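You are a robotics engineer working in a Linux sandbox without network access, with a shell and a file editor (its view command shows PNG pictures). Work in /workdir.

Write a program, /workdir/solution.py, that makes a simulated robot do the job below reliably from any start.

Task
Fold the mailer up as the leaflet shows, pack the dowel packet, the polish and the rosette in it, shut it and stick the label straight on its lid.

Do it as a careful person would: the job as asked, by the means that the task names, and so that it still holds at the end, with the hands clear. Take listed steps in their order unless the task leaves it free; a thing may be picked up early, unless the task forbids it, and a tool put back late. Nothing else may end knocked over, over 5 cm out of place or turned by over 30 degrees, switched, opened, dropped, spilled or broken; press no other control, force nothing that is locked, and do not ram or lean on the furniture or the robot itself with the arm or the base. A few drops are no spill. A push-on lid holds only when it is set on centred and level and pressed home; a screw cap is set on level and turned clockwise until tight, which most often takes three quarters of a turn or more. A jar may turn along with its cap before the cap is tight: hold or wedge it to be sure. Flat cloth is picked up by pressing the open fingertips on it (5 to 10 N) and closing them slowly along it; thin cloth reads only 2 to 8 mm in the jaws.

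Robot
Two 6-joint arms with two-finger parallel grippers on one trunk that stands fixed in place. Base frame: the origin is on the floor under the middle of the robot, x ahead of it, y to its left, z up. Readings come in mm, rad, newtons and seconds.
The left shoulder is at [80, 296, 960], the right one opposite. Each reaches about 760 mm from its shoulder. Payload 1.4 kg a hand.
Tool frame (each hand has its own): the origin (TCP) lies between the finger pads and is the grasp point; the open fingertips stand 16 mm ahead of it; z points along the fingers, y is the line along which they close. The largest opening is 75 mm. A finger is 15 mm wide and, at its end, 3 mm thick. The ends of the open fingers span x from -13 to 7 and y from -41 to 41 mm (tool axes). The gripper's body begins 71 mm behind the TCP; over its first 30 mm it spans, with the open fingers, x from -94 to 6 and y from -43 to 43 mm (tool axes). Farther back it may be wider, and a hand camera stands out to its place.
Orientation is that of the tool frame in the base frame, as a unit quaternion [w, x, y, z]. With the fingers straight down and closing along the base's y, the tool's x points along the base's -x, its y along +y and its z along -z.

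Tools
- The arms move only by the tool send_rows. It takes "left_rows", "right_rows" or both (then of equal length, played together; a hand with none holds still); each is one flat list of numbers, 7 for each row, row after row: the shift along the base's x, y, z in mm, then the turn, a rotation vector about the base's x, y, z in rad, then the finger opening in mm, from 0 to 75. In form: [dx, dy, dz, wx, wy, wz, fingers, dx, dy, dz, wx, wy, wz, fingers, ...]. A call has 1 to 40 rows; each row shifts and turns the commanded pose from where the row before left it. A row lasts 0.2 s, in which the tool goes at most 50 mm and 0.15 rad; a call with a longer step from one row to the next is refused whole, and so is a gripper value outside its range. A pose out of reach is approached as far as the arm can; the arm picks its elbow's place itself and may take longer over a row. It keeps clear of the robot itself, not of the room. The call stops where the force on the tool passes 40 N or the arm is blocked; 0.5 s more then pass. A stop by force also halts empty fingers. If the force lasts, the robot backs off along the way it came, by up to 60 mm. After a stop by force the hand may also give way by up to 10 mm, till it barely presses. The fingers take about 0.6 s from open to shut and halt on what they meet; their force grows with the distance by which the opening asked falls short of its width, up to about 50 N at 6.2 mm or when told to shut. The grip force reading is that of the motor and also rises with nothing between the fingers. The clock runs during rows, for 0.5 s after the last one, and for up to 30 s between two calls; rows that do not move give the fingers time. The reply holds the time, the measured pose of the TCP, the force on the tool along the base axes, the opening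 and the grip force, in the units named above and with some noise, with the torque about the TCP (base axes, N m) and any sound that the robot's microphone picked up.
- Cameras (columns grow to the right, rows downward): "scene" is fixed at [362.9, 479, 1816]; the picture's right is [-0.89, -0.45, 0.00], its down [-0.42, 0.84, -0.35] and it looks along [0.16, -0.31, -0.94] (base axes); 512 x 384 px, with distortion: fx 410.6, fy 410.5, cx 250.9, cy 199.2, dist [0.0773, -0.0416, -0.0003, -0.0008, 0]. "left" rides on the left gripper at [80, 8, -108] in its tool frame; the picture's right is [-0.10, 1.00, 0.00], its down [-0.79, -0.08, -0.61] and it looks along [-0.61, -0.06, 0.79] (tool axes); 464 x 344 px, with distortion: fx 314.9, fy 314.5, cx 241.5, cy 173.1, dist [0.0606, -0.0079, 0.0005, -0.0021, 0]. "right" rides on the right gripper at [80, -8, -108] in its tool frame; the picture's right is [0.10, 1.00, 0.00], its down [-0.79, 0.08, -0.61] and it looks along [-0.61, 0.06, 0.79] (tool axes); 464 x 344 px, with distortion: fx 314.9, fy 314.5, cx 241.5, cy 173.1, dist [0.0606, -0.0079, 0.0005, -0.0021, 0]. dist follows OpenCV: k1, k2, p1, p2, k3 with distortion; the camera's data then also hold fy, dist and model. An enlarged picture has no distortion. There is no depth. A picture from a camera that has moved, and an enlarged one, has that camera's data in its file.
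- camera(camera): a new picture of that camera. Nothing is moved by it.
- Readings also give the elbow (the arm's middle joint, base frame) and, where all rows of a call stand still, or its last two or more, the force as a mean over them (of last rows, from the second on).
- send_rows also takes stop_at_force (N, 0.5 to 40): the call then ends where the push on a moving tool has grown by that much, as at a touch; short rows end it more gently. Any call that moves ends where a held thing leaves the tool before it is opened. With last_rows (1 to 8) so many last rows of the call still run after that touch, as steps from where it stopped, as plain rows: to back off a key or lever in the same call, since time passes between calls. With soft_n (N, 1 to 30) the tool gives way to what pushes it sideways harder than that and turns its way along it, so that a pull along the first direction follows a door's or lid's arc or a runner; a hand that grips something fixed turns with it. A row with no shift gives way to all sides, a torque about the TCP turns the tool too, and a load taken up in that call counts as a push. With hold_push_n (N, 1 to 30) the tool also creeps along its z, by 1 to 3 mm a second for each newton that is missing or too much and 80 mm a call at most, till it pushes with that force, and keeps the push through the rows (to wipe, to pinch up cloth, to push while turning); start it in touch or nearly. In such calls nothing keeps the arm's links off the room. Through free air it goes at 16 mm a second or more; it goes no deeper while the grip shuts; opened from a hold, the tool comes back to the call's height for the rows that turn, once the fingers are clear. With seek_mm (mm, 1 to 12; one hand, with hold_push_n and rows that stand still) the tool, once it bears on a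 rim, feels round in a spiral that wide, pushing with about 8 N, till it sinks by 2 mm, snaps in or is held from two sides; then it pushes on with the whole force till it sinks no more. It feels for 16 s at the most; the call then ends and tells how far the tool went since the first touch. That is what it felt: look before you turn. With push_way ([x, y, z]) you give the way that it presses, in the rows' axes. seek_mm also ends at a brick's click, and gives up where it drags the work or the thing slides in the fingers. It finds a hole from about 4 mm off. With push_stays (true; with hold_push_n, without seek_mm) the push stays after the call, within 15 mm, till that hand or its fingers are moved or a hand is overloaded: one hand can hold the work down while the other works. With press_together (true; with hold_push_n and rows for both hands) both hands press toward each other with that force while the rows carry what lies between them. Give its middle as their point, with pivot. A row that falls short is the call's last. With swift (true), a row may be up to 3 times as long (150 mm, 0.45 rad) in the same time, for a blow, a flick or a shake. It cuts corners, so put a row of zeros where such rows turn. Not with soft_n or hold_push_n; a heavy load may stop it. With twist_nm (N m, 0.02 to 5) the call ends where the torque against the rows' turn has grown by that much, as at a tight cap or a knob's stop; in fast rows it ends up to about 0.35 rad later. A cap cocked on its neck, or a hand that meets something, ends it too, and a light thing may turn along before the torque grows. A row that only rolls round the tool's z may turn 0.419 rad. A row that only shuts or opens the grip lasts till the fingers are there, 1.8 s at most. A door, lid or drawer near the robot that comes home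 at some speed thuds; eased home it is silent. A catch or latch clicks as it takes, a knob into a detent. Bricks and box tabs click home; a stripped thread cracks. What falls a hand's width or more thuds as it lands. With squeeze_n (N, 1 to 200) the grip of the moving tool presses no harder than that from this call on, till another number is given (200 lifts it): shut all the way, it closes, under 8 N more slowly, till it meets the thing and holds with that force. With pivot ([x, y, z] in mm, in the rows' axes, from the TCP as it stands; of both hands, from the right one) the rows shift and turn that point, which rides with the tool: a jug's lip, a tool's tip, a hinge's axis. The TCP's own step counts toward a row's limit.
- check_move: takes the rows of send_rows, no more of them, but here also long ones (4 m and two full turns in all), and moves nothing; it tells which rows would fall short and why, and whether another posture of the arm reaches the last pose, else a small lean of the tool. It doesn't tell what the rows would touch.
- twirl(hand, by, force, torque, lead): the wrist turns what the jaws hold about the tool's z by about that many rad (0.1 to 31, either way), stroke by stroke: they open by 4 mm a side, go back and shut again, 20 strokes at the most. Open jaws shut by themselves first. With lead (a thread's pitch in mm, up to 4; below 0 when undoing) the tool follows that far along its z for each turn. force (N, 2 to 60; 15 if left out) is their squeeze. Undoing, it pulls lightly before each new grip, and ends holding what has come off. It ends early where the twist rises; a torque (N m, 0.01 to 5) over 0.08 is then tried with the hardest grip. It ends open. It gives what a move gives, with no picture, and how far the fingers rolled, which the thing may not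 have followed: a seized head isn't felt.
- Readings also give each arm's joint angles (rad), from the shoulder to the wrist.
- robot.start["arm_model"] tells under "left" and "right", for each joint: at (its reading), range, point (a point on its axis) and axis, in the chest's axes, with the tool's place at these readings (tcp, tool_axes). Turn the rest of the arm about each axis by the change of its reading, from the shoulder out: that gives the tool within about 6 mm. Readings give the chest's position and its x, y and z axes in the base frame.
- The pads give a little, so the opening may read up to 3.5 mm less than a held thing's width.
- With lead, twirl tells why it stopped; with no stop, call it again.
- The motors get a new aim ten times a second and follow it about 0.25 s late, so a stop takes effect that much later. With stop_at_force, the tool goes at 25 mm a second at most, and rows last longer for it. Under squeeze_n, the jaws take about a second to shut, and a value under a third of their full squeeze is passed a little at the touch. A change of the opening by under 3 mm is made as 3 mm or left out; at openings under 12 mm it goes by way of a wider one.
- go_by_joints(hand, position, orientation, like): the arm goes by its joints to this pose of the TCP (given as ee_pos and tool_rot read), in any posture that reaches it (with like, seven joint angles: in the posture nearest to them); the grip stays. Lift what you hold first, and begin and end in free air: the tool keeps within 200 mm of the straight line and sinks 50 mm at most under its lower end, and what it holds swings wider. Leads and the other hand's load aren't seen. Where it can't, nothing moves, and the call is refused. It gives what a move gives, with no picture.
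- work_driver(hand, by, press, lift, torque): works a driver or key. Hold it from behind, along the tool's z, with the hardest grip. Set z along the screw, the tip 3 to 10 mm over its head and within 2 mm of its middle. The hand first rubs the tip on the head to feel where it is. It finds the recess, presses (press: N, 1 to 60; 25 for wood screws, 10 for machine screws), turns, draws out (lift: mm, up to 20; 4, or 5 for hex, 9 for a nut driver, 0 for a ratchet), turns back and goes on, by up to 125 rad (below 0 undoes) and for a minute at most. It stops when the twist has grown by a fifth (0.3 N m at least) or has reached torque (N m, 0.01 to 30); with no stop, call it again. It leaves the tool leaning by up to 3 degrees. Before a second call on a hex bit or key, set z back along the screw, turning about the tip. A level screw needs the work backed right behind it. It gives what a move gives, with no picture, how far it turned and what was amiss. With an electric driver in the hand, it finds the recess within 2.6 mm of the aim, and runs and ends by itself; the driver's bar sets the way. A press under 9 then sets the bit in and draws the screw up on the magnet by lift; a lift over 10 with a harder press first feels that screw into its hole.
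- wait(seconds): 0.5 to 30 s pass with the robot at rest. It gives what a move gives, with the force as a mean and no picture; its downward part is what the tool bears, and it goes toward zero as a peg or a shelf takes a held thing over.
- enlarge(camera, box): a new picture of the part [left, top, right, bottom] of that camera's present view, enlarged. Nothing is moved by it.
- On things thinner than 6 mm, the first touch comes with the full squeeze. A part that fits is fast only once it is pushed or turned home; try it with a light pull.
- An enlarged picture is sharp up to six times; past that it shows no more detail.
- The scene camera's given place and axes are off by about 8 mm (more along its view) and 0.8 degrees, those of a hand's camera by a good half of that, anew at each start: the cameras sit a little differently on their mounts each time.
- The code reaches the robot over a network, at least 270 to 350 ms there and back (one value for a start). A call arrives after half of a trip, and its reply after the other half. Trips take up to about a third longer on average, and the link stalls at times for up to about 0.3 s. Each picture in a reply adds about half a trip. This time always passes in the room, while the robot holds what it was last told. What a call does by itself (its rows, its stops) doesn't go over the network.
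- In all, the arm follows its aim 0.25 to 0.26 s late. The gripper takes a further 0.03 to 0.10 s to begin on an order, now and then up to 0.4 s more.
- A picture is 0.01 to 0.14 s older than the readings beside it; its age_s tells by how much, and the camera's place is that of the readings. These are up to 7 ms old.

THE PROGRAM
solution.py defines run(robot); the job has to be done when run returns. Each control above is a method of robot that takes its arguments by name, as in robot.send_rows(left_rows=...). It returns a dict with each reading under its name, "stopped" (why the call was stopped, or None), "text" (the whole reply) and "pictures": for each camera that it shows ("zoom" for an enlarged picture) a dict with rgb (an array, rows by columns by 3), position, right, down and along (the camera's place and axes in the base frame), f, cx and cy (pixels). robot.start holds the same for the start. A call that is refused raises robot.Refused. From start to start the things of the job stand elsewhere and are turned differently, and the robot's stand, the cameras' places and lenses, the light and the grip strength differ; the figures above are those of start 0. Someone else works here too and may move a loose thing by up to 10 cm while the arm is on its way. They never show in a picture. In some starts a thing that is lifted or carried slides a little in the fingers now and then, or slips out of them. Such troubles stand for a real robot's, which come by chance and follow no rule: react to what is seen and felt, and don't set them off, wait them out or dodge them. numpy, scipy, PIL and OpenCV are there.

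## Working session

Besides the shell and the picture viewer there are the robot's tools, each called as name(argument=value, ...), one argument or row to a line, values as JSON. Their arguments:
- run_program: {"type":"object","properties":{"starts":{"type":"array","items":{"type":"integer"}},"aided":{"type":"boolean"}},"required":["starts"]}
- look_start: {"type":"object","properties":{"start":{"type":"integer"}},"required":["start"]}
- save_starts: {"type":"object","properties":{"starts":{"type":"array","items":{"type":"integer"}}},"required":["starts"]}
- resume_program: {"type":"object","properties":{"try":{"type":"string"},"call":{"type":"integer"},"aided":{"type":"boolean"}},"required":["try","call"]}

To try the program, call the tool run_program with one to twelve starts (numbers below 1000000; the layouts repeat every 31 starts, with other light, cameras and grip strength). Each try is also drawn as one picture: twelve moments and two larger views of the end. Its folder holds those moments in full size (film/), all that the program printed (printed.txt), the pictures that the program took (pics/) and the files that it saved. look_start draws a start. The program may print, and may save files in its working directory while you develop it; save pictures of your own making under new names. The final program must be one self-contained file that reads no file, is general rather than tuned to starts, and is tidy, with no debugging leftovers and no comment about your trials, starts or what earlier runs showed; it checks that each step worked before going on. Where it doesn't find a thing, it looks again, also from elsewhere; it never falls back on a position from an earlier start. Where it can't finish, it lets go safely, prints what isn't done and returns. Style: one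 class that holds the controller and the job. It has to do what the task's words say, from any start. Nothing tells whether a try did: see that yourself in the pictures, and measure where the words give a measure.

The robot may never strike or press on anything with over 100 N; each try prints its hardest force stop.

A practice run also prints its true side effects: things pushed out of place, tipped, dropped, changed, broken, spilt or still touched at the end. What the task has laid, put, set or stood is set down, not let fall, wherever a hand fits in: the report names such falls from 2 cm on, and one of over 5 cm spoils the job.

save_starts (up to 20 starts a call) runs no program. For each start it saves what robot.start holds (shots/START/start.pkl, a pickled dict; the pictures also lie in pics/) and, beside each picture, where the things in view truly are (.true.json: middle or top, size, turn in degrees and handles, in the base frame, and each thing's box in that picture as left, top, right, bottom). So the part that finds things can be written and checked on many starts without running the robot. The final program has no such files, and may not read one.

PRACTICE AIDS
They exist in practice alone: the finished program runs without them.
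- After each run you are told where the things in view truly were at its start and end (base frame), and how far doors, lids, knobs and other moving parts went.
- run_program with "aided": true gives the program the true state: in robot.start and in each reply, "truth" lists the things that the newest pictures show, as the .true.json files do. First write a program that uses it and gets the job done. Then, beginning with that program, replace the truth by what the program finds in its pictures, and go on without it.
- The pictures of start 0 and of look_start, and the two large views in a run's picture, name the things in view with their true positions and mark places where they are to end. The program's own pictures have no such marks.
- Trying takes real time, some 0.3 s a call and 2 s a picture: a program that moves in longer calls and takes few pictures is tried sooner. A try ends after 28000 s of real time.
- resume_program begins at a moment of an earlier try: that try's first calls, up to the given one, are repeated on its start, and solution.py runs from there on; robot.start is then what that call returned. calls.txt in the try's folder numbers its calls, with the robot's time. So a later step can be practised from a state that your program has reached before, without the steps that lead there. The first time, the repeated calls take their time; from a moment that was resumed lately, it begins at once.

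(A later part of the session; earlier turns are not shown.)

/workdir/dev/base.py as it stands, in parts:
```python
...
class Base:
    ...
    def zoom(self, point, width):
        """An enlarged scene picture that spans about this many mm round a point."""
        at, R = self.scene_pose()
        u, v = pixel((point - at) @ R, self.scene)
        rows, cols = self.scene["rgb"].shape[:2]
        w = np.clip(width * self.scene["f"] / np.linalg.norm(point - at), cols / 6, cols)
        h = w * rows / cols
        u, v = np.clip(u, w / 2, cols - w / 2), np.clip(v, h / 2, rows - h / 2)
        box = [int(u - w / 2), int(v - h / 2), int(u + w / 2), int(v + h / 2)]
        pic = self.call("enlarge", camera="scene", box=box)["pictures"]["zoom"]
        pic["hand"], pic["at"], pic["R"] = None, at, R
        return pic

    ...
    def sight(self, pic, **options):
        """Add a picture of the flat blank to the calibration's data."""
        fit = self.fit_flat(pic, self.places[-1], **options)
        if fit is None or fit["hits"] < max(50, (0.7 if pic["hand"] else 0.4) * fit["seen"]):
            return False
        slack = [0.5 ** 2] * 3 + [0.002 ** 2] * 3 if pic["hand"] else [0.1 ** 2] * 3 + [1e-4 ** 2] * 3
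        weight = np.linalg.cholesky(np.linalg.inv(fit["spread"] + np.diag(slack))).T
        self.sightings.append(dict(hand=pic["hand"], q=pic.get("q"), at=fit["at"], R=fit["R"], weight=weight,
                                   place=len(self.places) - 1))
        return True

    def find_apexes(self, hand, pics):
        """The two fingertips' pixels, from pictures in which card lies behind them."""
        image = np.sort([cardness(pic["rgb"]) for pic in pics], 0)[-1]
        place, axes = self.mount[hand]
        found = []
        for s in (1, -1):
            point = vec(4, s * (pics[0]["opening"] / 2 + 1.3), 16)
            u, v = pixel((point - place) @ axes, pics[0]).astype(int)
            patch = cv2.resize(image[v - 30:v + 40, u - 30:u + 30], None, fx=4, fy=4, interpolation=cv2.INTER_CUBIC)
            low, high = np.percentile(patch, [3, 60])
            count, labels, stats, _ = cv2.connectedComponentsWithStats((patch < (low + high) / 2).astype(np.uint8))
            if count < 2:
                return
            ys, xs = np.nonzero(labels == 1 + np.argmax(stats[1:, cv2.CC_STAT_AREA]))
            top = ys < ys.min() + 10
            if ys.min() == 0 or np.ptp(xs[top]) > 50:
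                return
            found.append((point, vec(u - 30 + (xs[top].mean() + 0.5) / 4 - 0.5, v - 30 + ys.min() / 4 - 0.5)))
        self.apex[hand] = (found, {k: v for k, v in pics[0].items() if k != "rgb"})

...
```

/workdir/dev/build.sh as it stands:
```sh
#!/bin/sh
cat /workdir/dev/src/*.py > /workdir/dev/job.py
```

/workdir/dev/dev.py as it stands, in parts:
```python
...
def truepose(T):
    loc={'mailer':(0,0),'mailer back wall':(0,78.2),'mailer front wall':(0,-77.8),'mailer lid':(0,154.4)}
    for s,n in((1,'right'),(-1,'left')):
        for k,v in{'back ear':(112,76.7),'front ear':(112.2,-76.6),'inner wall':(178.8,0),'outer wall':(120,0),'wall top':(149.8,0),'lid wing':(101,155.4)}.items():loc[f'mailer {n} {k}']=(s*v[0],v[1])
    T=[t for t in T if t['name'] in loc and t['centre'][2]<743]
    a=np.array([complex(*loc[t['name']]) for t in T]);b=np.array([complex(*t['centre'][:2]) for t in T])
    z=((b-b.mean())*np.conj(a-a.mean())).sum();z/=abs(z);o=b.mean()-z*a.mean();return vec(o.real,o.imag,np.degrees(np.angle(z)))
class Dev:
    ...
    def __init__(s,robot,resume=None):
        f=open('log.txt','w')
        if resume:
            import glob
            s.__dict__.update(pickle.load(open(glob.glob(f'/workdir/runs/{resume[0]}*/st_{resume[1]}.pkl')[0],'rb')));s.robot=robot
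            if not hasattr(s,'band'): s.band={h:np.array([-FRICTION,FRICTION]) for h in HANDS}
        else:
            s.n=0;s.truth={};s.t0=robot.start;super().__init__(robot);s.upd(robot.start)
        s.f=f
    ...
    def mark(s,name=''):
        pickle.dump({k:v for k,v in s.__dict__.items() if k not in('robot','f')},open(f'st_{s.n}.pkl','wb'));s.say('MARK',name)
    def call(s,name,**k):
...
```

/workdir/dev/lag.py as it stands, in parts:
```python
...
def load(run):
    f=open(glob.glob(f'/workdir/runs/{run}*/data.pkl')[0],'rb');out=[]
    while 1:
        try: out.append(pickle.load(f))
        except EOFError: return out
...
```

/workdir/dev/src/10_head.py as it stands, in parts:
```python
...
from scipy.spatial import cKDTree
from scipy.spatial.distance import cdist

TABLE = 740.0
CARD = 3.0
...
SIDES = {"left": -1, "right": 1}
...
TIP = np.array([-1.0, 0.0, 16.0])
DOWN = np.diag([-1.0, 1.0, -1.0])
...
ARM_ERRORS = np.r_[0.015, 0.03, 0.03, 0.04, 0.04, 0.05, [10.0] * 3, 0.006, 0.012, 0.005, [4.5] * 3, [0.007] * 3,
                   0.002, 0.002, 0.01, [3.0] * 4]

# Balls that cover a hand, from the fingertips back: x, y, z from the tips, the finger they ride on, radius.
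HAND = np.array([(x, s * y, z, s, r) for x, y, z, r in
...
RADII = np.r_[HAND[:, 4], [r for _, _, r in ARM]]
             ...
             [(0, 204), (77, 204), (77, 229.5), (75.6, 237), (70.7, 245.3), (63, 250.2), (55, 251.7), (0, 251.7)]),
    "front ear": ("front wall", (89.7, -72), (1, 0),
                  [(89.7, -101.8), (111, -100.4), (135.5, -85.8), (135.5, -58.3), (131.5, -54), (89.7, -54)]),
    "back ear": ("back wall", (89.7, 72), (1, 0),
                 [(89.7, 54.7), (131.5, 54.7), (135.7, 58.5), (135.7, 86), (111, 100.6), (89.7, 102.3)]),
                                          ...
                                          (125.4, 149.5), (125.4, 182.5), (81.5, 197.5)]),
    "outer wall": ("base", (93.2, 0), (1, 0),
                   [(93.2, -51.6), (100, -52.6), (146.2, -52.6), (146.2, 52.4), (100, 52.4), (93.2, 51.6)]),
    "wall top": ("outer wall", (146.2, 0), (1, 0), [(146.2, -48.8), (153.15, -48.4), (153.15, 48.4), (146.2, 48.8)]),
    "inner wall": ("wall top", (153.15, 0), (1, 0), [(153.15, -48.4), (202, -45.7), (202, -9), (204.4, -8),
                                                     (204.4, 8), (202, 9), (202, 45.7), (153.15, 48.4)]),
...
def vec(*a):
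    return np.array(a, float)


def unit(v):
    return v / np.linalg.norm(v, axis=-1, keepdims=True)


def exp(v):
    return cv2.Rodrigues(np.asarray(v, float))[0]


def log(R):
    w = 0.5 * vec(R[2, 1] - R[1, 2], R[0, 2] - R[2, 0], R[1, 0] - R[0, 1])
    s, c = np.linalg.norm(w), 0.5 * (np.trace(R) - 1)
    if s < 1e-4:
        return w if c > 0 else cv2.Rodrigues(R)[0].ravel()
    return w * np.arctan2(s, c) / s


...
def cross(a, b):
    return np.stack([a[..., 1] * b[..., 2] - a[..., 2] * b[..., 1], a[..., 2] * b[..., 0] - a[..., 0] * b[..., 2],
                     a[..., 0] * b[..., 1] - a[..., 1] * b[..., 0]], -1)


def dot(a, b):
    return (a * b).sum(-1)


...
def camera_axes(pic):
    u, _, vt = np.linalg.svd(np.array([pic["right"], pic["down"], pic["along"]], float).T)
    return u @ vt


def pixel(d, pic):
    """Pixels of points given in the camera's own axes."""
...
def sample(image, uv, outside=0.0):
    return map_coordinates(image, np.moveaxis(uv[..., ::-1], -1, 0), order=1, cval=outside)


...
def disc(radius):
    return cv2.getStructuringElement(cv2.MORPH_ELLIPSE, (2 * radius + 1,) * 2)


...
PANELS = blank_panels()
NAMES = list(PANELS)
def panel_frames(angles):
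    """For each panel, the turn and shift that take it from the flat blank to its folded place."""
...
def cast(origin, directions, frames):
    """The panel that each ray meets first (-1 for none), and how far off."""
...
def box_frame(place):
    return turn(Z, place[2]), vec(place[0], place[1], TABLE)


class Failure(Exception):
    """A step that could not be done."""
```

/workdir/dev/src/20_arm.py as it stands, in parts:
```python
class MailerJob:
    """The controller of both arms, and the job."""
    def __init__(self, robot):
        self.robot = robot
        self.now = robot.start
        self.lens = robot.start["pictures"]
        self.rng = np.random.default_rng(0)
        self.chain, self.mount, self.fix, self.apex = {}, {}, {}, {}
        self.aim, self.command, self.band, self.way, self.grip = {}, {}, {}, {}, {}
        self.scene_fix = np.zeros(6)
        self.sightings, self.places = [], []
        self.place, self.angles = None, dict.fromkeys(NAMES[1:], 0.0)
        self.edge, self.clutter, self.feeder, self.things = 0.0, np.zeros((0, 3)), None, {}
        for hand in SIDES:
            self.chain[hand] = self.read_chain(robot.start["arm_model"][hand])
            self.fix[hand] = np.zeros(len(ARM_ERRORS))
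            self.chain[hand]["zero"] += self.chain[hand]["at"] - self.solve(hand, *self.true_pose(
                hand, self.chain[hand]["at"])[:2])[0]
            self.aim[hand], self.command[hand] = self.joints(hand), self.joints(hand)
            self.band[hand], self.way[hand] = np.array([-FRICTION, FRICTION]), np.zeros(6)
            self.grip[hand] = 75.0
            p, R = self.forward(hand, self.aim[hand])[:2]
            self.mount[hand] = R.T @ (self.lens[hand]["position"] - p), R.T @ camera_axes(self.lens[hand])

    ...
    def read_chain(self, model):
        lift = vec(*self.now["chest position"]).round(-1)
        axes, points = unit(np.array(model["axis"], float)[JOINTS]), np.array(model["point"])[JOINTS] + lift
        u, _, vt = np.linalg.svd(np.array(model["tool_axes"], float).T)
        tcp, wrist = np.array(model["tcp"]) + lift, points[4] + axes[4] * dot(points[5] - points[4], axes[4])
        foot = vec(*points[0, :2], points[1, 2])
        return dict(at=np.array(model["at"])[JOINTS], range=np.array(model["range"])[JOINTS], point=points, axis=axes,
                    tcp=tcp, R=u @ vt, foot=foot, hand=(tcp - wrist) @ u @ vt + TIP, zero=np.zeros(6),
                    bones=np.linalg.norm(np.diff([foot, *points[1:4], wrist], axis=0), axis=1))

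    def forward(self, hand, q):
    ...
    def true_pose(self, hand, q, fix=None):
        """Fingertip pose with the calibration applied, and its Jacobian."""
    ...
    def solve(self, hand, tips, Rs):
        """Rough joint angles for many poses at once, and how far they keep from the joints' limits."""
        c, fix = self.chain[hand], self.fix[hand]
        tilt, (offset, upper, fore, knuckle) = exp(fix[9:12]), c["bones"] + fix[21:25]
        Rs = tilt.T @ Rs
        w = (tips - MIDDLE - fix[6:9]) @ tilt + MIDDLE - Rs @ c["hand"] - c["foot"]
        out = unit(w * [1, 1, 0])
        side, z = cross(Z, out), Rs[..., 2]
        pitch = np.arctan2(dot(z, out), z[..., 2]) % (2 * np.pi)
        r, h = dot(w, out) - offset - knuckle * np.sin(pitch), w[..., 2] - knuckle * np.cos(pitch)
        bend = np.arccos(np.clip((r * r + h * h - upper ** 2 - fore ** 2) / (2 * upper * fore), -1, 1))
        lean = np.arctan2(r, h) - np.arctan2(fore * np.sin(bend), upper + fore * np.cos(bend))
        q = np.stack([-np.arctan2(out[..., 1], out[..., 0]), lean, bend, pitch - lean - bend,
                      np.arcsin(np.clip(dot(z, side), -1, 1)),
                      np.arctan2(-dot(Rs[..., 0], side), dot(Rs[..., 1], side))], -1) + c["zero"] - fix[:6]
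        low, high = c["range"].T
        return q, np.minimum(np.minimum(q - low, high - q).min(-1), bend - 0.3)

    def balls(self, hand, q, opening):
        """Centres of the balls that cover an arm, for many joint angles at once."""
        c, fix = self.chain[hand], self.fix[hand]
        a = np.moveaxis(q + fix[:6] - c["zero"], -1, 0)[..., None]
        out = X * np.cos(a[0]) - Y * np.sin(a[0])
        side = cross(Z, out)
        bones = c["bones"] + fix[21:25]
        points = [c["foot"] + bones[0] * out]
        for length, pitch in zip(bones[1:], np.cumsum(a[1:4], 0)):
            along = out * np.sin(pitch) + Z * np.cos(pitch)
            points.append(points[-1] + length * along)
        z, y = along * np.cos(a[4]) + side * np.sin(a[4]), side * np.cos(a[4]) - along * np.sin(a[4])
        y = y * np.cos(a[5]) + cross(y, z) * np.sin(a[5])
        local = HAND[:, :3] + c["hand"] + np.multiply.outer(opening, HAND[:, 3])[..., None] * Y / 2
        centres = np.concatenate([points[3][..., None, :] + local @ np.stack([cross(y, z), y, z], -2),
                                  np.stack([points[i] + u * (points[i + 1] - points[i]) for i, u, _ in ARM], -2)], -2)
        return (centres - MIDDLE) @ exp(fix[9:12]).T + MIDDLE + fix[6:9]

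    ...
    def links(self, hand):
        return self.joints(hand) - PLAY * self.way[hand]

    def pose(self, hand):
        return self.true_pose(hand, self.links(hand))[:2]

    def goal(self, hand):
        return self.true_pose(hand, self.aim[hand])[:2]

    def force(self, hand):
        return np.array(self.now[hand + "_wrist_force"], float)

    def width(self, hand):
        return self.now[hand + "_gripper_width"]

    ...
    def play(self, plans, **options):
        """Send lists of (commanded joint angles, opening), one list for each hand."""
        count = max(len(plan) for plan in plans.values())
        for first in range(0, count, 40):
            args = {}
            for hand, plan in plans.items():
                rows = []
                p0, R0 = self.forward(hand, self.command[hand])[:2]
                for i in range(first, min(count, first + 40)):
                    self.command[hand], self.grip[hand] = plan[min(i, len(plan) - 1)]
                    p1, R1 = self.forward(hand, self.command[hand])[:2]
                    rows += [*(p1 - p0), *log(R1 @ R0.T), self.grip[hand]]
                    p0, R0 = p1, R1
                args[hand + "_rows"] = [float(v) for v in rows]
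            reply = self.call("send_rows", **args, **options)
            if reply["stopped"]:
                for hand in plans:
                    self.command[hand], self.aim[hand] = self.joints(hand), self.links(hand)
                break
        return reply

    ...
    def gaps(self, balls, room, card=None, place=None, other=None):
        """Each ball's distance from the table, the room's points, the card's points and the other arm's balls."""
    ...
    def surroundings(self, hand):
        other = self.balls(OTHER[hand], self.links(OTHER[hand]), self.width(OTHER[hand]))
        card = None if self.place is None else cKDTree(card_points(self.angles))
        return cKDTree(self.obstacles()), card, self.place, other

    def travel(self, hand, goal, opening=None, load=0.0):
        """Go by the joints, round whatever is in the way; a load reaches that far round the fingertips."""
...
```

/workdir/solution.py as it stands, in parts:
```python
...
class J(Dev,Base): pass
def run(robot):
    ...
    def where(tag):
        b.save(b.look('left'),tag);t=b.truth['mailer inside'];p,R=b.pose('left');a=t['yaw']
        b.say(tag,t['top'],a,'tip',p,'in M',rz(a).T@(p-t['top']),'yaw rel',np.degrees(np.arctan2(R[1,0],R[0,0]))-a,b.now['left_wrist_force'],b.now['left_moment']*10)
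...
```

View /workdir/pics/leaf.png

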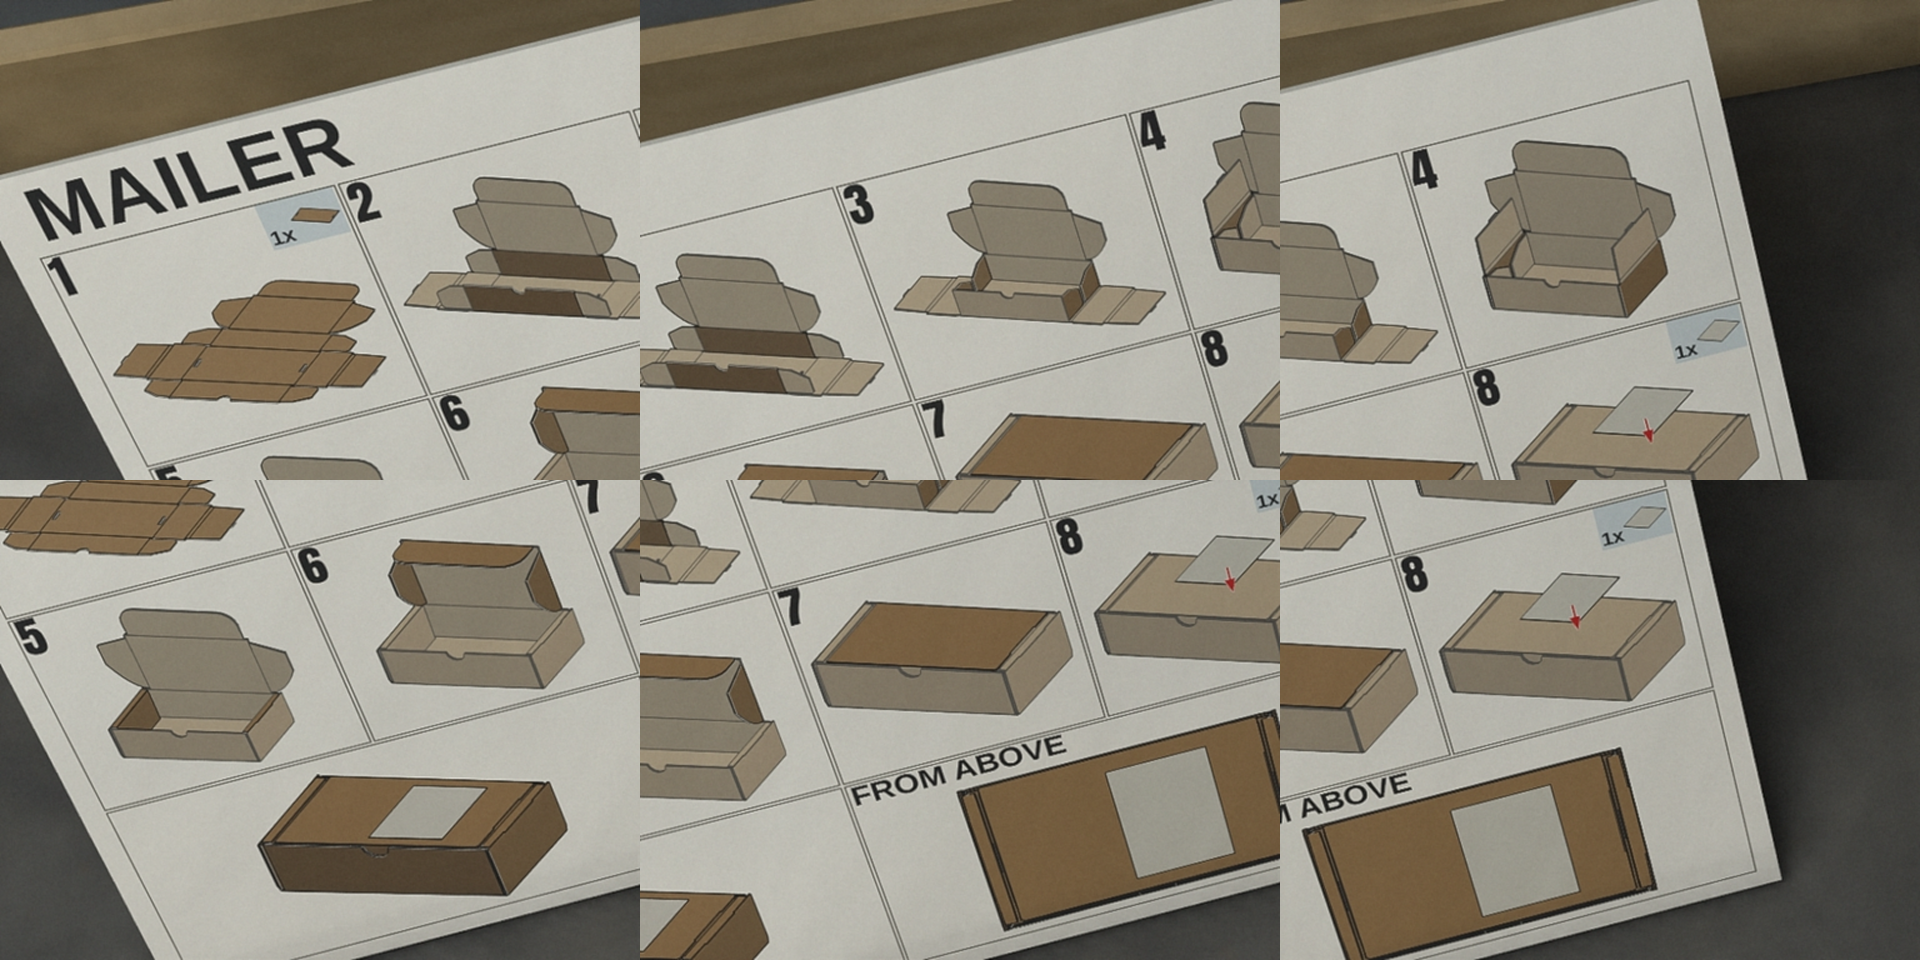

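View /workdir/start0/pics/000_scene.png

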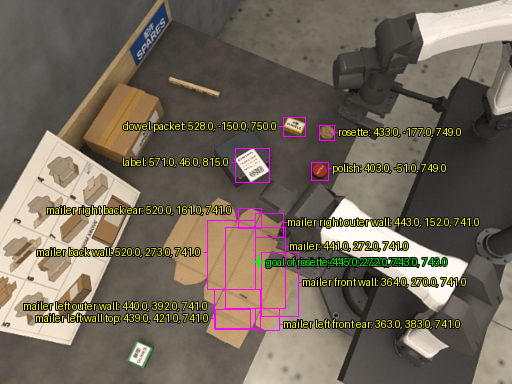

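```bash
cd /workdir/dev; python3 - <<'E'
import re
p='src/20_arm.py';s=open(p).read()
s=s.replace("""zero=np.zeros(6),
                    bones""","""zero=np.zeros(6),
                    sign=np.where([1, 0, 0, 0, 1, 1], -np.sign(axes[0, 2]), 1),
                    bones""")
s=s.replace("""dot(Rs[..., 1], side))], -1) + c["zero"] - fix[:6]
""","""dot(Rs[..., 1], side))], -1)
        q = q * c["sign"] + c["zero"] - fix[:6]
""")
s=s.replace("""np.moveaxis(q + fix[:6] - c["zero"], -1, 0)""","""np.moveaxis((q + fix[:6] - c["zero"]) * c["sign"], -1, 0)""")
open(p,'w').write(s)
E
cat > src/30_vision.py <<'E'

    # ---------------------------------------------------------------- pictures

    def camera_pose(self, hand, q, fix=None):
        fix = self.fix[hand] if fix is None else fix
        tip, R, _ = self.true_pose(hand, q, fix)
        place, axes = self.mount[hand]
        return tip + R @ (place + fix[12:15] - TIP), R @ axes @ exp(fix[15:18])

    def scene_pose(self, fix=None):
        fix = self.scene_fix if fix is None else fix
        return self.lens["scene"]["position"] + fix[:3], camera_axes(self.lens["scene"]) @ exp(fix[3:])

    def look(self, hand=None, box=None):
        """A picture of a hand's camera or the scene's, with its calibrated pose and the parts that the robot hides."""
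        name = hand or "scene"
        if box is None:
            pic = self.call("camera", camera=name)["pictures"][name]
        else:
            pic = self.call("enlarge", camera=name, box=[int(v) for v in box])["pictures"]["zoom"]
        pic["hand"], pic["q"] = hand, hand and self.links(hand)
        pic["at"], pic["R"] = self.camera_pose(hand, pic["q"]) if hand else self.scene_pose()
        pic["hidden"] = self.robot_mask(pic)
        rgb = cv2.GaussianBlur(pic["rgb"].astype(np.float32), (0, 0), 0.7)
        pic["warmth"], pic["light"] = 1.25 * rgb[..., 0] - rgb[..., 2], 100 * np.log(rgb.mean(2) + 20)
        return pic

    def zoom(self, point, width):
        """An enlarged scene picture that spans about this many mm round a point."""
        lens, (at, R) = self.lens["scene"], self.scene_pose()
        size = np.array(lens["rgb"].shape[1::-1])
        half = size * np.clip(width * lens["f"] / np.linalg.norm(point - at) / size[0], 1 / 6, 1) / 2
        middle = np.clip(pixel((point - at) @ R, lens), half, size - half)
        return self.look(box=[*(middle - half), *(middle + half)])

    def robot_mask(self, pic):
        mask, own = np.zeros(pic["rgb"].shape[:2], np.uint8), pic["hand"]
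        if own:
            fix, (place, axes) = self.fix[own], self.mount[own]
            profile = [(-8, 3, 17), (-28, 7, -11), (-53, 19, -41), (-92, 27, -58), (-92, 27, -65)]
            for s, pair in product((1, -1), zip(profile, profile[1:])):
                corners = [(x, s * (self.width(own) / 2 + y), z) for back, thick, z in pair
                           for x in (6, back) for y in (0, thick)]
                uv = pixel((corners - place - fix[12:15]) @ axes @ exp(fix[15:18]), pic)
                cv2.fillConvexPoly(mask, cv2.convexHull(uv.astype(np.int32)), 1)
            mask[int(pic["cy"] + 0.37 * pic["f"]):] = 1
            mask = cv2.dilate(mask, disc(7 if own in self.apex else 15))
        for hand in SIDES.keys() - {own}:
            d = (self.balls(hand, self.links(hand), self.width(hand)) - pic["at"]) @ pic["R"]
            for point, radius in zip(d, RADII + 6):
                if point[2] > 0.5 * np.linalg.norm(point):
                    size = pic["f"] * radius * np.linalg.norm(point) / point[2] ** 2
                    cv2.circle(mask, tuple(int(v) for v in pixel(point, pic)), int(size), 1, -1)
        return mask

    def outline(self, pic, eye, R, frames):
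        """The card's edges in view: panels, points, pixels, ways out in the picture, and whether no card is behind."""
        index, points, normals, faces = [], [], [], []
        for i, (name, (axes, shift)) in enumerate(frames.items()):
            rim, height = PANELS[name]["rim"], (eye - shift) @ axes[:, 2] - CARD / 2
            index.append(np.full(len(rim), i))
            points.append((rim + np.sign(height) * CARD / 2 * Z) @ axes.T + shift)
            normals.append(PANELS[name]["normals"] @ axes.T)
            faces.append(np.sign(height) * axes[:, 2])
        index, P, N, faces = np.concatenate(index), np.concatenate(points), np.concatenate(normals), np.array(faces)
        d = (P - eye) @ R
        uv = pixel(d, pic)
        k = (d[:, 2] > 30) & (dot(unit(eye - P), faces[index]) > 0.12) & (sample(pic["hidden"], uv, 1) == 0)
        index, P, N, d, uv = index[k], P[k], N[k], d[k], uv[k]
        inside = cast(eye, P - N - eye, frames)[0]
        behind, far = cast(eye, P + 1.2 * N - eye, frames)
        apart = (dot(faces[index], faces[behind]) < 0.9) | ((far - 1) * d[:, 2] > 8)
        k = (inside == index) & ((behind < 0) | apart & ((far - 1) * d[:, 2] > -4))
        along = pixel(d + 0.5 * cross(N, faces[index]) @ R, pic) - uv
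        out = unit(along[:, ::-1] * [1, -1] + 1e-9)
        out *= np.sign(dot(pixel(d + 0.5 * N @ R, pic) - uv, out))[:, None]
        return index[k], P[k], uv[k], out[k], behind[k] < 0

    def steps(self, pic, uv, out, bare, reach):
        """How strong an edge the picture shows at each offset across the expected ones."""
        offsets = np.arange(-reach - 1, reach + 1.01, 0.5)
        across = uv[:, None] + offsets[:, None] * out[:, None]
        warmth, light = sample(pic["warmth"], across, np.nan), sample(pic["light"], across, np.nan)
        step = np.where(bare[:, None], warmth[:, :-4] - warmth[:, 4:], 0.6 * np.abs(light[:, :-4] - light[:, 4:]))
        return offsets[2:-2], np.nan_to_num(step) * (sample(pic["hidden"], across[:, 2:-2], 1) == 0)

    def fit_edges(self, pic, camera, shift=(0, 0), hinges=None, reaches=(12, 8, 5, 3, 2, 2)):
        """Fit the camera's pose, the mailer's place and some folds to a picture, each within its given spread."""
        hinges = hinges or {}
        spread = np.r_[np.repeat(camera, 3), shift[0], shift[0], shift[1], list(hinges.values())] + 1e-6
        x = np.zeros(len(spread))

        def state():
            place = self.place + x[6:9]
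            angles = {**self.angles, **{name: self.angles[name] + a for name, a in zip(hinges, x[9:])}}
            M, origin = box_frame(place)
            return place, angles, (pic["at"] + pic["R"] @ x[:3] - origin) @ M, M.T @ pic["R"] @ exp(x[3:6])

        for reach in reaches:
            place, angles, eye, R = state()
            frames = panel_frames(angles)
            index, P, uv, out, bare = self.outline(pic, eye, R, frames)
            offsets, step = self.steps(pic, uv, out, bare, reach)
            j = np.argmax(step * np.exp(-0.5 * (offsets / reach) ** 2), 1).clip(1, len(offsets) - 2)
            a, b, c = (step[np.arange(len(j)), j + i] for i in (-1, 0, 1))
            found = b > np.where(bare, 10, 4)
            if found.sum() < 15:
                return None
            offset = offsets[j] + 0.5 * np.clip(0.5 * (a - c) / np.minimum(a - 2 * b + c, -1e-3), -1, 1)
            d = (P - eye) @ R
            moves = [-axis for axis in (X, Y, Z)] + [-cross(axis, d) for axis in (X, Y, Z)]
            moves += [*(box_frame(place)[0][:2] @ R), np.radians(cross(Z, P)) @ R]
            for name in hinges:
                (axes, t), rides = frames[name], np.array([name in PANELS[other]["chain"] for other in NAMES])
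                swing = cross(axes @ PANELS[name]["axis"], P - axes @ PANELS[name]["hinge"] - t)
                moves.append(np.radians(swing) @ R * rides[index, None])
            J = np.stack([dot(pixel(d + 1e-5 * move, pic) - uv, out) / 1e-5 for move in moves], 1)
            change = np.zeros(len(x))
            for _ in range(6):
                e = offset - J @ change
                w = found * np.where(bare, 0.25, 0.1) / (1 + (e / max(0.4, reach / 5)) ** 2) / max(0.5, reach / 3) ** 2
                H = J.T @ (J * w[:, None])
                change = np.linalg.solve(H + np.diag(spread ** -2), J.T @ (w * offset) - x * spread ** -2)
            x += change
        place, angles, eye, R = state()
        return dict(place=place, angles=angles, eye=eye, R=R, H=H, panel=index, bare=bare,
                    spread=np.sqrt(np.diag(np.linalg.inv(H + np.diag(spread ** -2)))),
                    hit=found & (np.abs(offset - J @ change) < np.maximum(1, 0.6 * pic["f"] / d[:, 2])))

    # ---------------------------------------------------------------- calibration

    def sight(self, pic):
        """Add a picture of the flat blank to the calibration's data."""
        fit = self.fit_edges(pic, (20, 0.08), reaches=(30, 20, 12, 8, 5, 3, 2, 2))
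        if fit is None or fit["hit"].sum() < max(50, (0.7 if pic["hand"] else 0.4) * len(fit["hit"])):
            return False
        slack = np.repeat((0.5, 0.002) if pic["hand"] else (0.1, 1e-4), 3)
        spread = np.linalg.inv(fit["H"][:6, :6] + np.diag(np.repeat((1e-3, 10.0), 3))) + np.diag(slack ** 2)
        self.sightings.append(dict(hand=pic["hand"], q=pic["q"], eye=fit["eye"], R=fit["R"],
                                   weight=np.linalg.cholesky(np.linalg.inv(spread)).T))
        return True

    def find_apexes(self, hand, pics):
        """The two fingertips' pixels, from pictures in which card lies behind them."""
        image = np.max([pic["warmth"] for pic in pics], 0)
        place, axes = self.mount[hand]
        found = []
        for s in (1, -1):
            point = vec(4, s * (self.width(hand) / 2 + 1.3), 16)
            u, v = pixel((point - place) @ axes, self.lens[hand]).astype(int)
            patch = cv2.resize(image[v - 30:v + 40, u - 30:u + 30], None, fx=4, fy=4, interpolation=cv2.INTER_CUBIC)
            dark = (patch < np.percentile(patch, [3, 60]).mean()).astype(np.uint8)
            _, labels, stats, _ = cv2.connectedComponentsWithStats(dark)
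            ys, xs = np.nonzero(labels == 1 + np.argmax(stats[1:, cv2.CC_STAT_AREA]))
            top = ys < ys.min() + 10
            if ys.min() == 0 or np.ptp(xs[top]) > 50:
                return
            found.append((point, vec(u - 30 + (xs[top].mean() + 0.5) / 4 - 0.5, v - 30 + ys.min() / 4 - 0.5)))
        self.apex[hand] = found

    def calibrate(self):
        """Fit both arms' errors, the cameras' mounts and the blank's place to all sightings."""
        n = len(ARM_ERRORS)
        scale = np.r_[ARM_ERRORS, ARM_ERRORS, [9.0] * 3, [0.012] * 3, 100, 100, 30]
        usual = np.r_[ARM_USUAL, ARM_USUAL, np.zeros(6), self.place]

        def split(y):
            x = usual + y * scale
            return {"left": x[:n], "right": x[n:2 * n]}, x[2 * n:-3], x[-3:]

        def misfit(y):
            fixes, scene_fix, place = split(y)
            (M, origin), out = box_frame(place), [y]
            for s in self.sightings:
                at, R = self.camera_pose(s["hand"], s["q"], fixes[s["hand"]]) if s["hand"] else self.scene_pose(scene_fix)
                e = s["weight"] @ np.r_[((at - origin) @ M - s["eye"]) @ s["R"], log(s["R"].T @ M.T @ R)]
                out.append(e / (1 + e @ e / 30) ** 0.25)
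            for hand, found in self.apex.items():
                for point, uv in found:
                    d = (point - self.mount[hand][0] - fixes[hand][12:15]) @ self.mount[hand][1] @ exp(fixes[hand][15:18])
                    out.append((pixel(d, self.lens[hand]) - uv) / 0.4)
            return np.concatenate(out)

        start = (np.r_[self.fix["left"], self.fix["right"], self.scene_fix, self.place] - usual) / scale
        fit = least_squares(misfit, start, max_nfev=8, xtol=1e-3, ftol=1e-3)
        self.fix, self.scene_fix, self.place = split(fit.x)
        return fit.cost

    def views(self, hand, middle, half, heights, count=6000):
        """Random postures with the fingertips over a part of the table: joint angles, camera places and axes."""
        swing, lean, roll = self.rng.uniform((0, 0, -180), (360, 50, 180), (count, 3)).T
        Rs = Rotation.from_euler("ZYZ", np.c_[swing, lean, roll], degrees=True).as_matrix() @ DOWN
        tips = self.rng.uniform((*(middle[:2] - half), TABLE + heights[0]), (*(middle[:2] + half), TABLE + heights[1]),
                                (count, 3))
        q, slack = self.solve(hand, tips, Rs)
        k = np.flatnonzero(slack > 0.15)
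        k = k[self.gaps(self.balls(hand, q[k], self.grip[hand]), *self.surroundings(hand)).min(1) > 35]
        return q[k], tips[k] + Rs[k] @ (self.mount[hand][0] - TIP), Rs[k] @ self.mount[hand][1]

    def in_view(self, hand, points, eyes, Rs):
        """Which points fall into the part of the picture that is free of the fingers, for each of the views."""
        lens = self.lens[hand]
        d = (points - eyes[:, None]) @ Rs
        uv = pixel(d, lens)
        return (d[..., 2] > 60) & (uv > 10).all(-1) & (uv < (2 * lens["cx"] - 20, 1.1 * lens["cy"])).all(-1)

    def survey(self, hand, count=10):
        """Photograph the flat blank from varied postures of this hand, and calibrate."""
        M, origin = box_frame(self.place)
        rim = np.concatenate([panel["rim"][::3] for panel in PANELS.values()]) @ M.T + origin
        q, eyes, Rs = self.views(hand, origin + 50 * M[:, 1], 300, (90, 170), 30000)
        seen = self.in_view(hand, rim, eyes, Rs) & (np.linalg.norm(rim - eyes[:, None], axis=-1) < 480)
        q = q[(seen.mean(1) > 0.22) & (Rs[:, 2, 2] < -0.55)]
        if len(q) < count:
            raise Failure(f"the {hand} camera cannot see the blank")
        scale, chosen = vec(2, 2, 1, 1, 1, 0.6), [np.argmax(seen.mean(1)[(seen.mean(1) > 0.22) & (Rs[:, 2, 2] < -0.55)])]
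        while len(chosen) < count:
            chosen.append(np.argmax(cdist(q * scale, q[chosen] * scale).min(1)))
        pics, good = [], 0
        while chosen:
            nearest = min(chosen, key=lambda i: np.abs(q[i] - self.aim[hand]).max()) if pics else chosen[0]
            chosen.remove(nearest)
            self.travel(hand, q[nearest], 75)
            pics.append(self.look(hand))
            good += self.sight(pics[-1])
            if len(pics) in (1, 3):
                self.calibrate()
        self.find_apexes(hand, pics)
        cost = self.calibrate()
        return good, cost
E
python3 - <<'E'
p='/workdir/dev/src/10_head.py';s=open(p).read()
s=s.replace("from scipy.spatial.distance import cdist\n","from scipy.spatial.distance import cdist\nfrom scipy.spatial.transform import Rotation\n")
s=s.replace("""                   0.002, 0.002, 0.01, [3.0] * 4]
""","""                   0.002, 0.002, 0.01, [3.0] * 4]
ARM_USUAL = np.r_[np.zeros(10), -0.022, np.zeros(10), -5, 0, -2, -3]
""")
open(p,'w').write(s)
p='/workdir/dev/src/20_arm.py';s=open(p).read()
s=s.replace("self.sightings, self.places = [], []","self.sightings = []")
open(p,'w').write(s)
E
cat > wrap.py <<'E'
import pickle,json,sys,os,time,traceback,glob,subprocess
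from job import *
def fmt(x):
    if isinstance(x,(np.ndarray,float,np.floating)): return np.round(x,1).tolist()
    return x
LOC={'mailer':(0,0),'mailer back wall':(0,78.2),'mailer front wall':(0,-77.8),'mailer lid':(0,154.4)}
for s_,n_ in((1,'right'),(-1,'left')):
    for k_,v_ in{'back ear':(112,76.7),'front ear':(112.2,-76.6),'inner wall':(178.8,0),'outer wall':(120,0),'wall top':(149.8,0),'lid wing':(101,155.4)}.items():LOC[f'mailer {n_} {k_}']=(s_*v_[0],v_[1])
def truepose(T):
    T=[t for t in T if t['name'] in LOC and t['centre'][2]<743]
    a=np.array([complex(*LOC[t['name']]) for t in T]);b=np.array([complex(*t['centre'][:2]) for t in T])
    z=((b-b.mean())*np.conj(a-a.mean())).sum();z/=abs(z);o=b.mean()-z*a.mean();return vec(o.real,o.imag,np.degrees(np.angle(z)))
def short(n): return ''.join(w[0] for w in n.split())
def pname(t): return t['name'][7:].replace('lid wing','wing').replace('lid tuck','tuck').replace('tuck flap','tuck')
class Dev(MailerJob):
    def __init__(s,robot,resume=None):
        f=open('log.txt','w')
        if resume:
            s.__dict__.update(pickle.load(open(glob.glob(f'/workdir/runs/{resume[0]}*/st_{resume[1]}.pkl')[0],'rb')));s.robot=robot
        else:
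            s.n=0;s.truth={};s.fresh=[];super().__init__(robot);s.upd(robot.start)
        s.f=f;s.keep=True
    def upd(s,r):
        if r.get('truth'): s.fresh=[t['name'] for t in r['truth']]
        for t in r.get('truth') or []: s.truth[t['name']]=t
    def say(s,*a): print(f'[{s.n}]',*map(fmt,a),file=s.f,flush=True)
    def mark(s,name=''):
        pickle.dump({k:v for k,v in s.__dict__.items() if k not in('robot','f')},open(f'st_{s.n}.pkl','wb'));s.say('MARK',name,'t',s.now['time'])
    def call(s,name,**k):
        r=super().call(name,**k);s.n+=1;s.upd(r)
        if r.get('stopped'): s.say('STOPPED',r['stopped'])
        for l in r['text'].split('\n'):
            if name=='send_rows' and not l.startswith(('time','left','right','chest')): s.say('TEXT',l[:200])
        return r
    def look(s,hand=None,box=None):
        pic=super().look(hand,box)
        if s.keep:
            name=f"p{s.n:04d}{(hand or 's')[0]}"
            cv2.imwrite(name+'.png',pic['rgb'][:,:,::-1])
            d={k:v for k,v in pic.items() if k not in('rgb','warmth','light','hidden')}
            d.update(hidden=cv2.imencode('.png',pic['hidden'])[1],truth={n:s.truth[n] for n in s.fresh},place=s.place,angles=dict(s.angles),poses={h:(*s.pose(h),s.width(h),s.links(h)) for h in SIDES})
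            pickle.dump(d,open(name+'.pic','wb'))
        return pic
    def tang(s):
        return ' '.join(short(pname(t))+'='+str(int(t['now'])) for t in s.truth.values() if t.get('now') and t['name'] in s.fresh)
    def take_truth(s):
        for t in s.truth.values():
            if 'now' in t and pname(t) in s.angles and t['name'] in s.fresh: s.angles[pname(t)]=float(t['now'])
    def st(s,h,tag=''):
        p,R=s.pose(h);g,G=s.goal(h);M,o=box_frame(s.place)
        s.say(tag,h[0],'tipM',(p-o)@M,'err',(p-g)@M,'rerr',np.degrees(np.linalg.norm(log(R@G.T))),'F',s.force(h)@M,'g',s.width(h))
    def W(s,p,R=None,g=None,F=None):
        M,o=box_frame(s.place)
        return (None if p is None else o+M@vec(*p),None if R is None else M@R,g,None if F is None else M@vec(*F))
    def snap(s,name='',p=(0,0,20),w=420):
        pic=s.zoom(s.W(p)[0],w);t=s.truth.get('mailer inside');s.say(name,s.tang(),'| in',t and (t.get('top'),t['yaw']));return pic
def loadpic(f):
    d=pickle.load(open(f[:-4]+'.pic','rb'));d['rgb']=cv2.imread(f[:-4]+'.png')[:,:,::-1].copy();d['hidden']=cv2.imdecode(d['hidden'],0)
    rgb=cv2.GaussianBlur(d['rgb'].astype(np.float32),(0,0),.7);d['warmth']=1.25*rgb[...,0]-rgb[...,2];d['light']=100*np.log(rgb.mean(2)+20)
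    return d
def loadstate(run,n):
    s=Dev.__new__(Dev);s.__dict__.update(pickle.load(open(glob.glob(f'/workdir/runs/{run}*/st_{n}.pkl')[0],'rb')));s.f=sys.stdout;return s
E
sh build.sh; python3 - <<'E'
import sys;sys.path.insert(0,'/workdir/dev')
from wrap import *
class R: start=pickle.load(open('/workdir/shots/20/start.pkl','rb'))
j=MailerJob(R)
rng=np.random.default_rng(0)
for h in SIDES:
    print(j.chain[h]['zero'].round(3))
    j.fix[h]=ARM_USUAL+ARM_ERRORS*rng.normal(size=25)
    e=[];e2=[]
    for i in range(50):
        q=j.chain[h]['at']+rng.normal(0,.4,6);p,Rr,_=j.true_pose(h,q);e.append(abs(j.solve(h,p,Rr)[0]-q).max());e2.append(np.linalg.norm(j.balls(h,q,0.)[:2].mean(0)-(p-5*Rr[:,2])))
    print(h,np.median(e),max(e),np.median(e2),max(e2))
T=json.load(open('/workdir/shots/20/pics/000_scene.true.json'))['things']
for t in T: print(t)
E
```

```text
[ 0.     0.     0.24  -0.24   1.571 -0.   ]
left 0.007648337426871987 0.3422617614768266 3.145313245671533 5.320407890719357
[ 0.    -0.     0.24  -0.24   1.571  0.   ]
right 0.02255412060704859 0.3420903263033793 5.50841159323703 7.062343012375228
{'name': 'mailer', 'centre': [453.0, 93.0, 741.0], 'size': [186.0, 103.0, 3.0], 'yaw': -108.0, 'tilt': 0, 'foot_top_z': [740.0, 743.0], 'box': [198, 219, 271, 271]}
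{'name': 'dowel packet', 'centre': [427.0, -198.0, 750.0], 'size': [56.0, 36.0, 20.0], 'yaw': 113.0, 'tilt': 0, 'foot_top_z': [740.0, 760.0], 'box': [313, 186, 334, 208]}
{'name': 'mailer inside', 'top': [456.0, 92.0, 743.0], 'size': [142.0, 76.0], 'yaw': -108.0}
{'name': 'polish', 'centre': [323.0, -365.0, 749.0], 'size': [45.0, 45.0, 18.0], 'yaw': -75.0, 'tilt': 0, 'foot_top_z': [740.0, 758.0], 'box': [382, 187, 399, 202]}
{'name': 'rosette', 'centre': [418.0, -281.0, 749.0], 'size': [42.0, 42.0, 18.0], 'yaw': 3.0, 'tilt': 0, 'foot_top_z': [740.0, 758.0], 'box': [339, 179, 354, 193]}
{'name': 'label', 'centre': [587.0, -159.0, 815.0], 'size': [60.0, 80.0, 0.0], 'yaw': -59.0, 'tilt': 0, 'foot_top_z': [815.0, 816.0], 'box': [266, 140, 298, 166]}
{'name': 'mailer right front ear', 'centre': [346.0, 10.0, 741.0], 'handles': [[344.0, -8.0, 741.0]], 'moves': 'turns', 'axis': [-0.95, 0.3, 0.0], 'pivot': [350.0, 32.0, 741.0], 'now': -0.0, 'shut_open': [90.0, 0.0]}
{'name': 'mailer front wall', 'centre': [378.0, 117.0, 741.0], 'moves': 'turns', 'axis': [0.3, 0.95, 0.0], 'pivot': [403.0, 109.0, 741.0], 'now': 0.0, 'shut_open': [90.0, 0.0], 'box': [208, 252, 271, 290]}
{'name': 'mailer right outer wall', 'centre': [416.0, -21.0, 741.0], 'moves': 'turns', 'axis': [-0.95, 0.3, 0.0], 'pivot': [424.0, 4.0, 741.0], 'now': -0.0, 'shut_open': [90.0, 0.0], 'box': [262, 216, 271, 233]}
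{'name': 'mailer right wall top', 'centre': [407.0, -49.0, 741.0], 'moves': 'turns', 'axis': [-0.95, 0.3, 0.0], 'pivot': [408.0, -46.0, 741.0], 'now': -0.0, 'shut_open': [90.0, 0.0]}
{'name': 'mailer right inner wall', 'centre': [398.0, -77.0, 741.0], 'handles': [[393.0, -95.0, 741.0]], 'moves': 'turns', 'axis': [-0.95, 0.3, 0.0], 'pivot': [406.0, -53.0, 741.0], 'now': 0.0, 'shut_open': [90.0, 0.0]}
{'name': 'mailer left front ear', 'centre': [413.0, 224.0, 741.0], 'handles': [[422.0, 239.0, 741.0]], 'moves': 'turns', 'axis': [0.95, -0.3, 0.0], 'pivot': [405.0, 203.0, 741.0], 'now': -0.0, 'shut_open': [90.0, 0.0], 'box': [192, 272, 212, 291]}
{'name': 'mailer right back ear', 'centre': [492.0, -37.0, 741.0], 'handles': [[483.0, -52.0, 741.0]], 'moves': 'turns', 'axis': [-0.95, 0.3, 0.0], 'pivot': [500.0, -16.0, 741.0], 'now': 0.0, 'shut_open': [90.0, 0.0], 'box': [256, 202, 274, 218]}
{'name': 'mailer back wall', 'centre': [527.0, 70.0, 741.0], 'moves': 'turns', 'axis': [-0.3, -0.95, 0.0], 'pivot': [502.0, 78.0, 741.0], 'now': -0.0, 'shut_open': [90.0, 0.0], 'box': [195, 203, 261, 236]}
{'name': 'mailer left outer wall', 'centre': [489.0, 208.0, 741.0], 'moves': 'turns', 'axis': [0.95, -0.3, 0.0], 'pivot': [481.0, 182.0, 741.0], 'now': -0.0, 'shut_open': [90.0, 0.0], 'box': [179, 237, 207, 277]}
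{'name': 'label feeder', 'centre': [624.0, -137.0, 777.0], 'size': [120.0, 118.0, 75.0], 'yaw': -59.0, 'tilt': 0, 'foot_top_z': [740.0, 815.0], 'box': [242, 126, 294, 182]}
```

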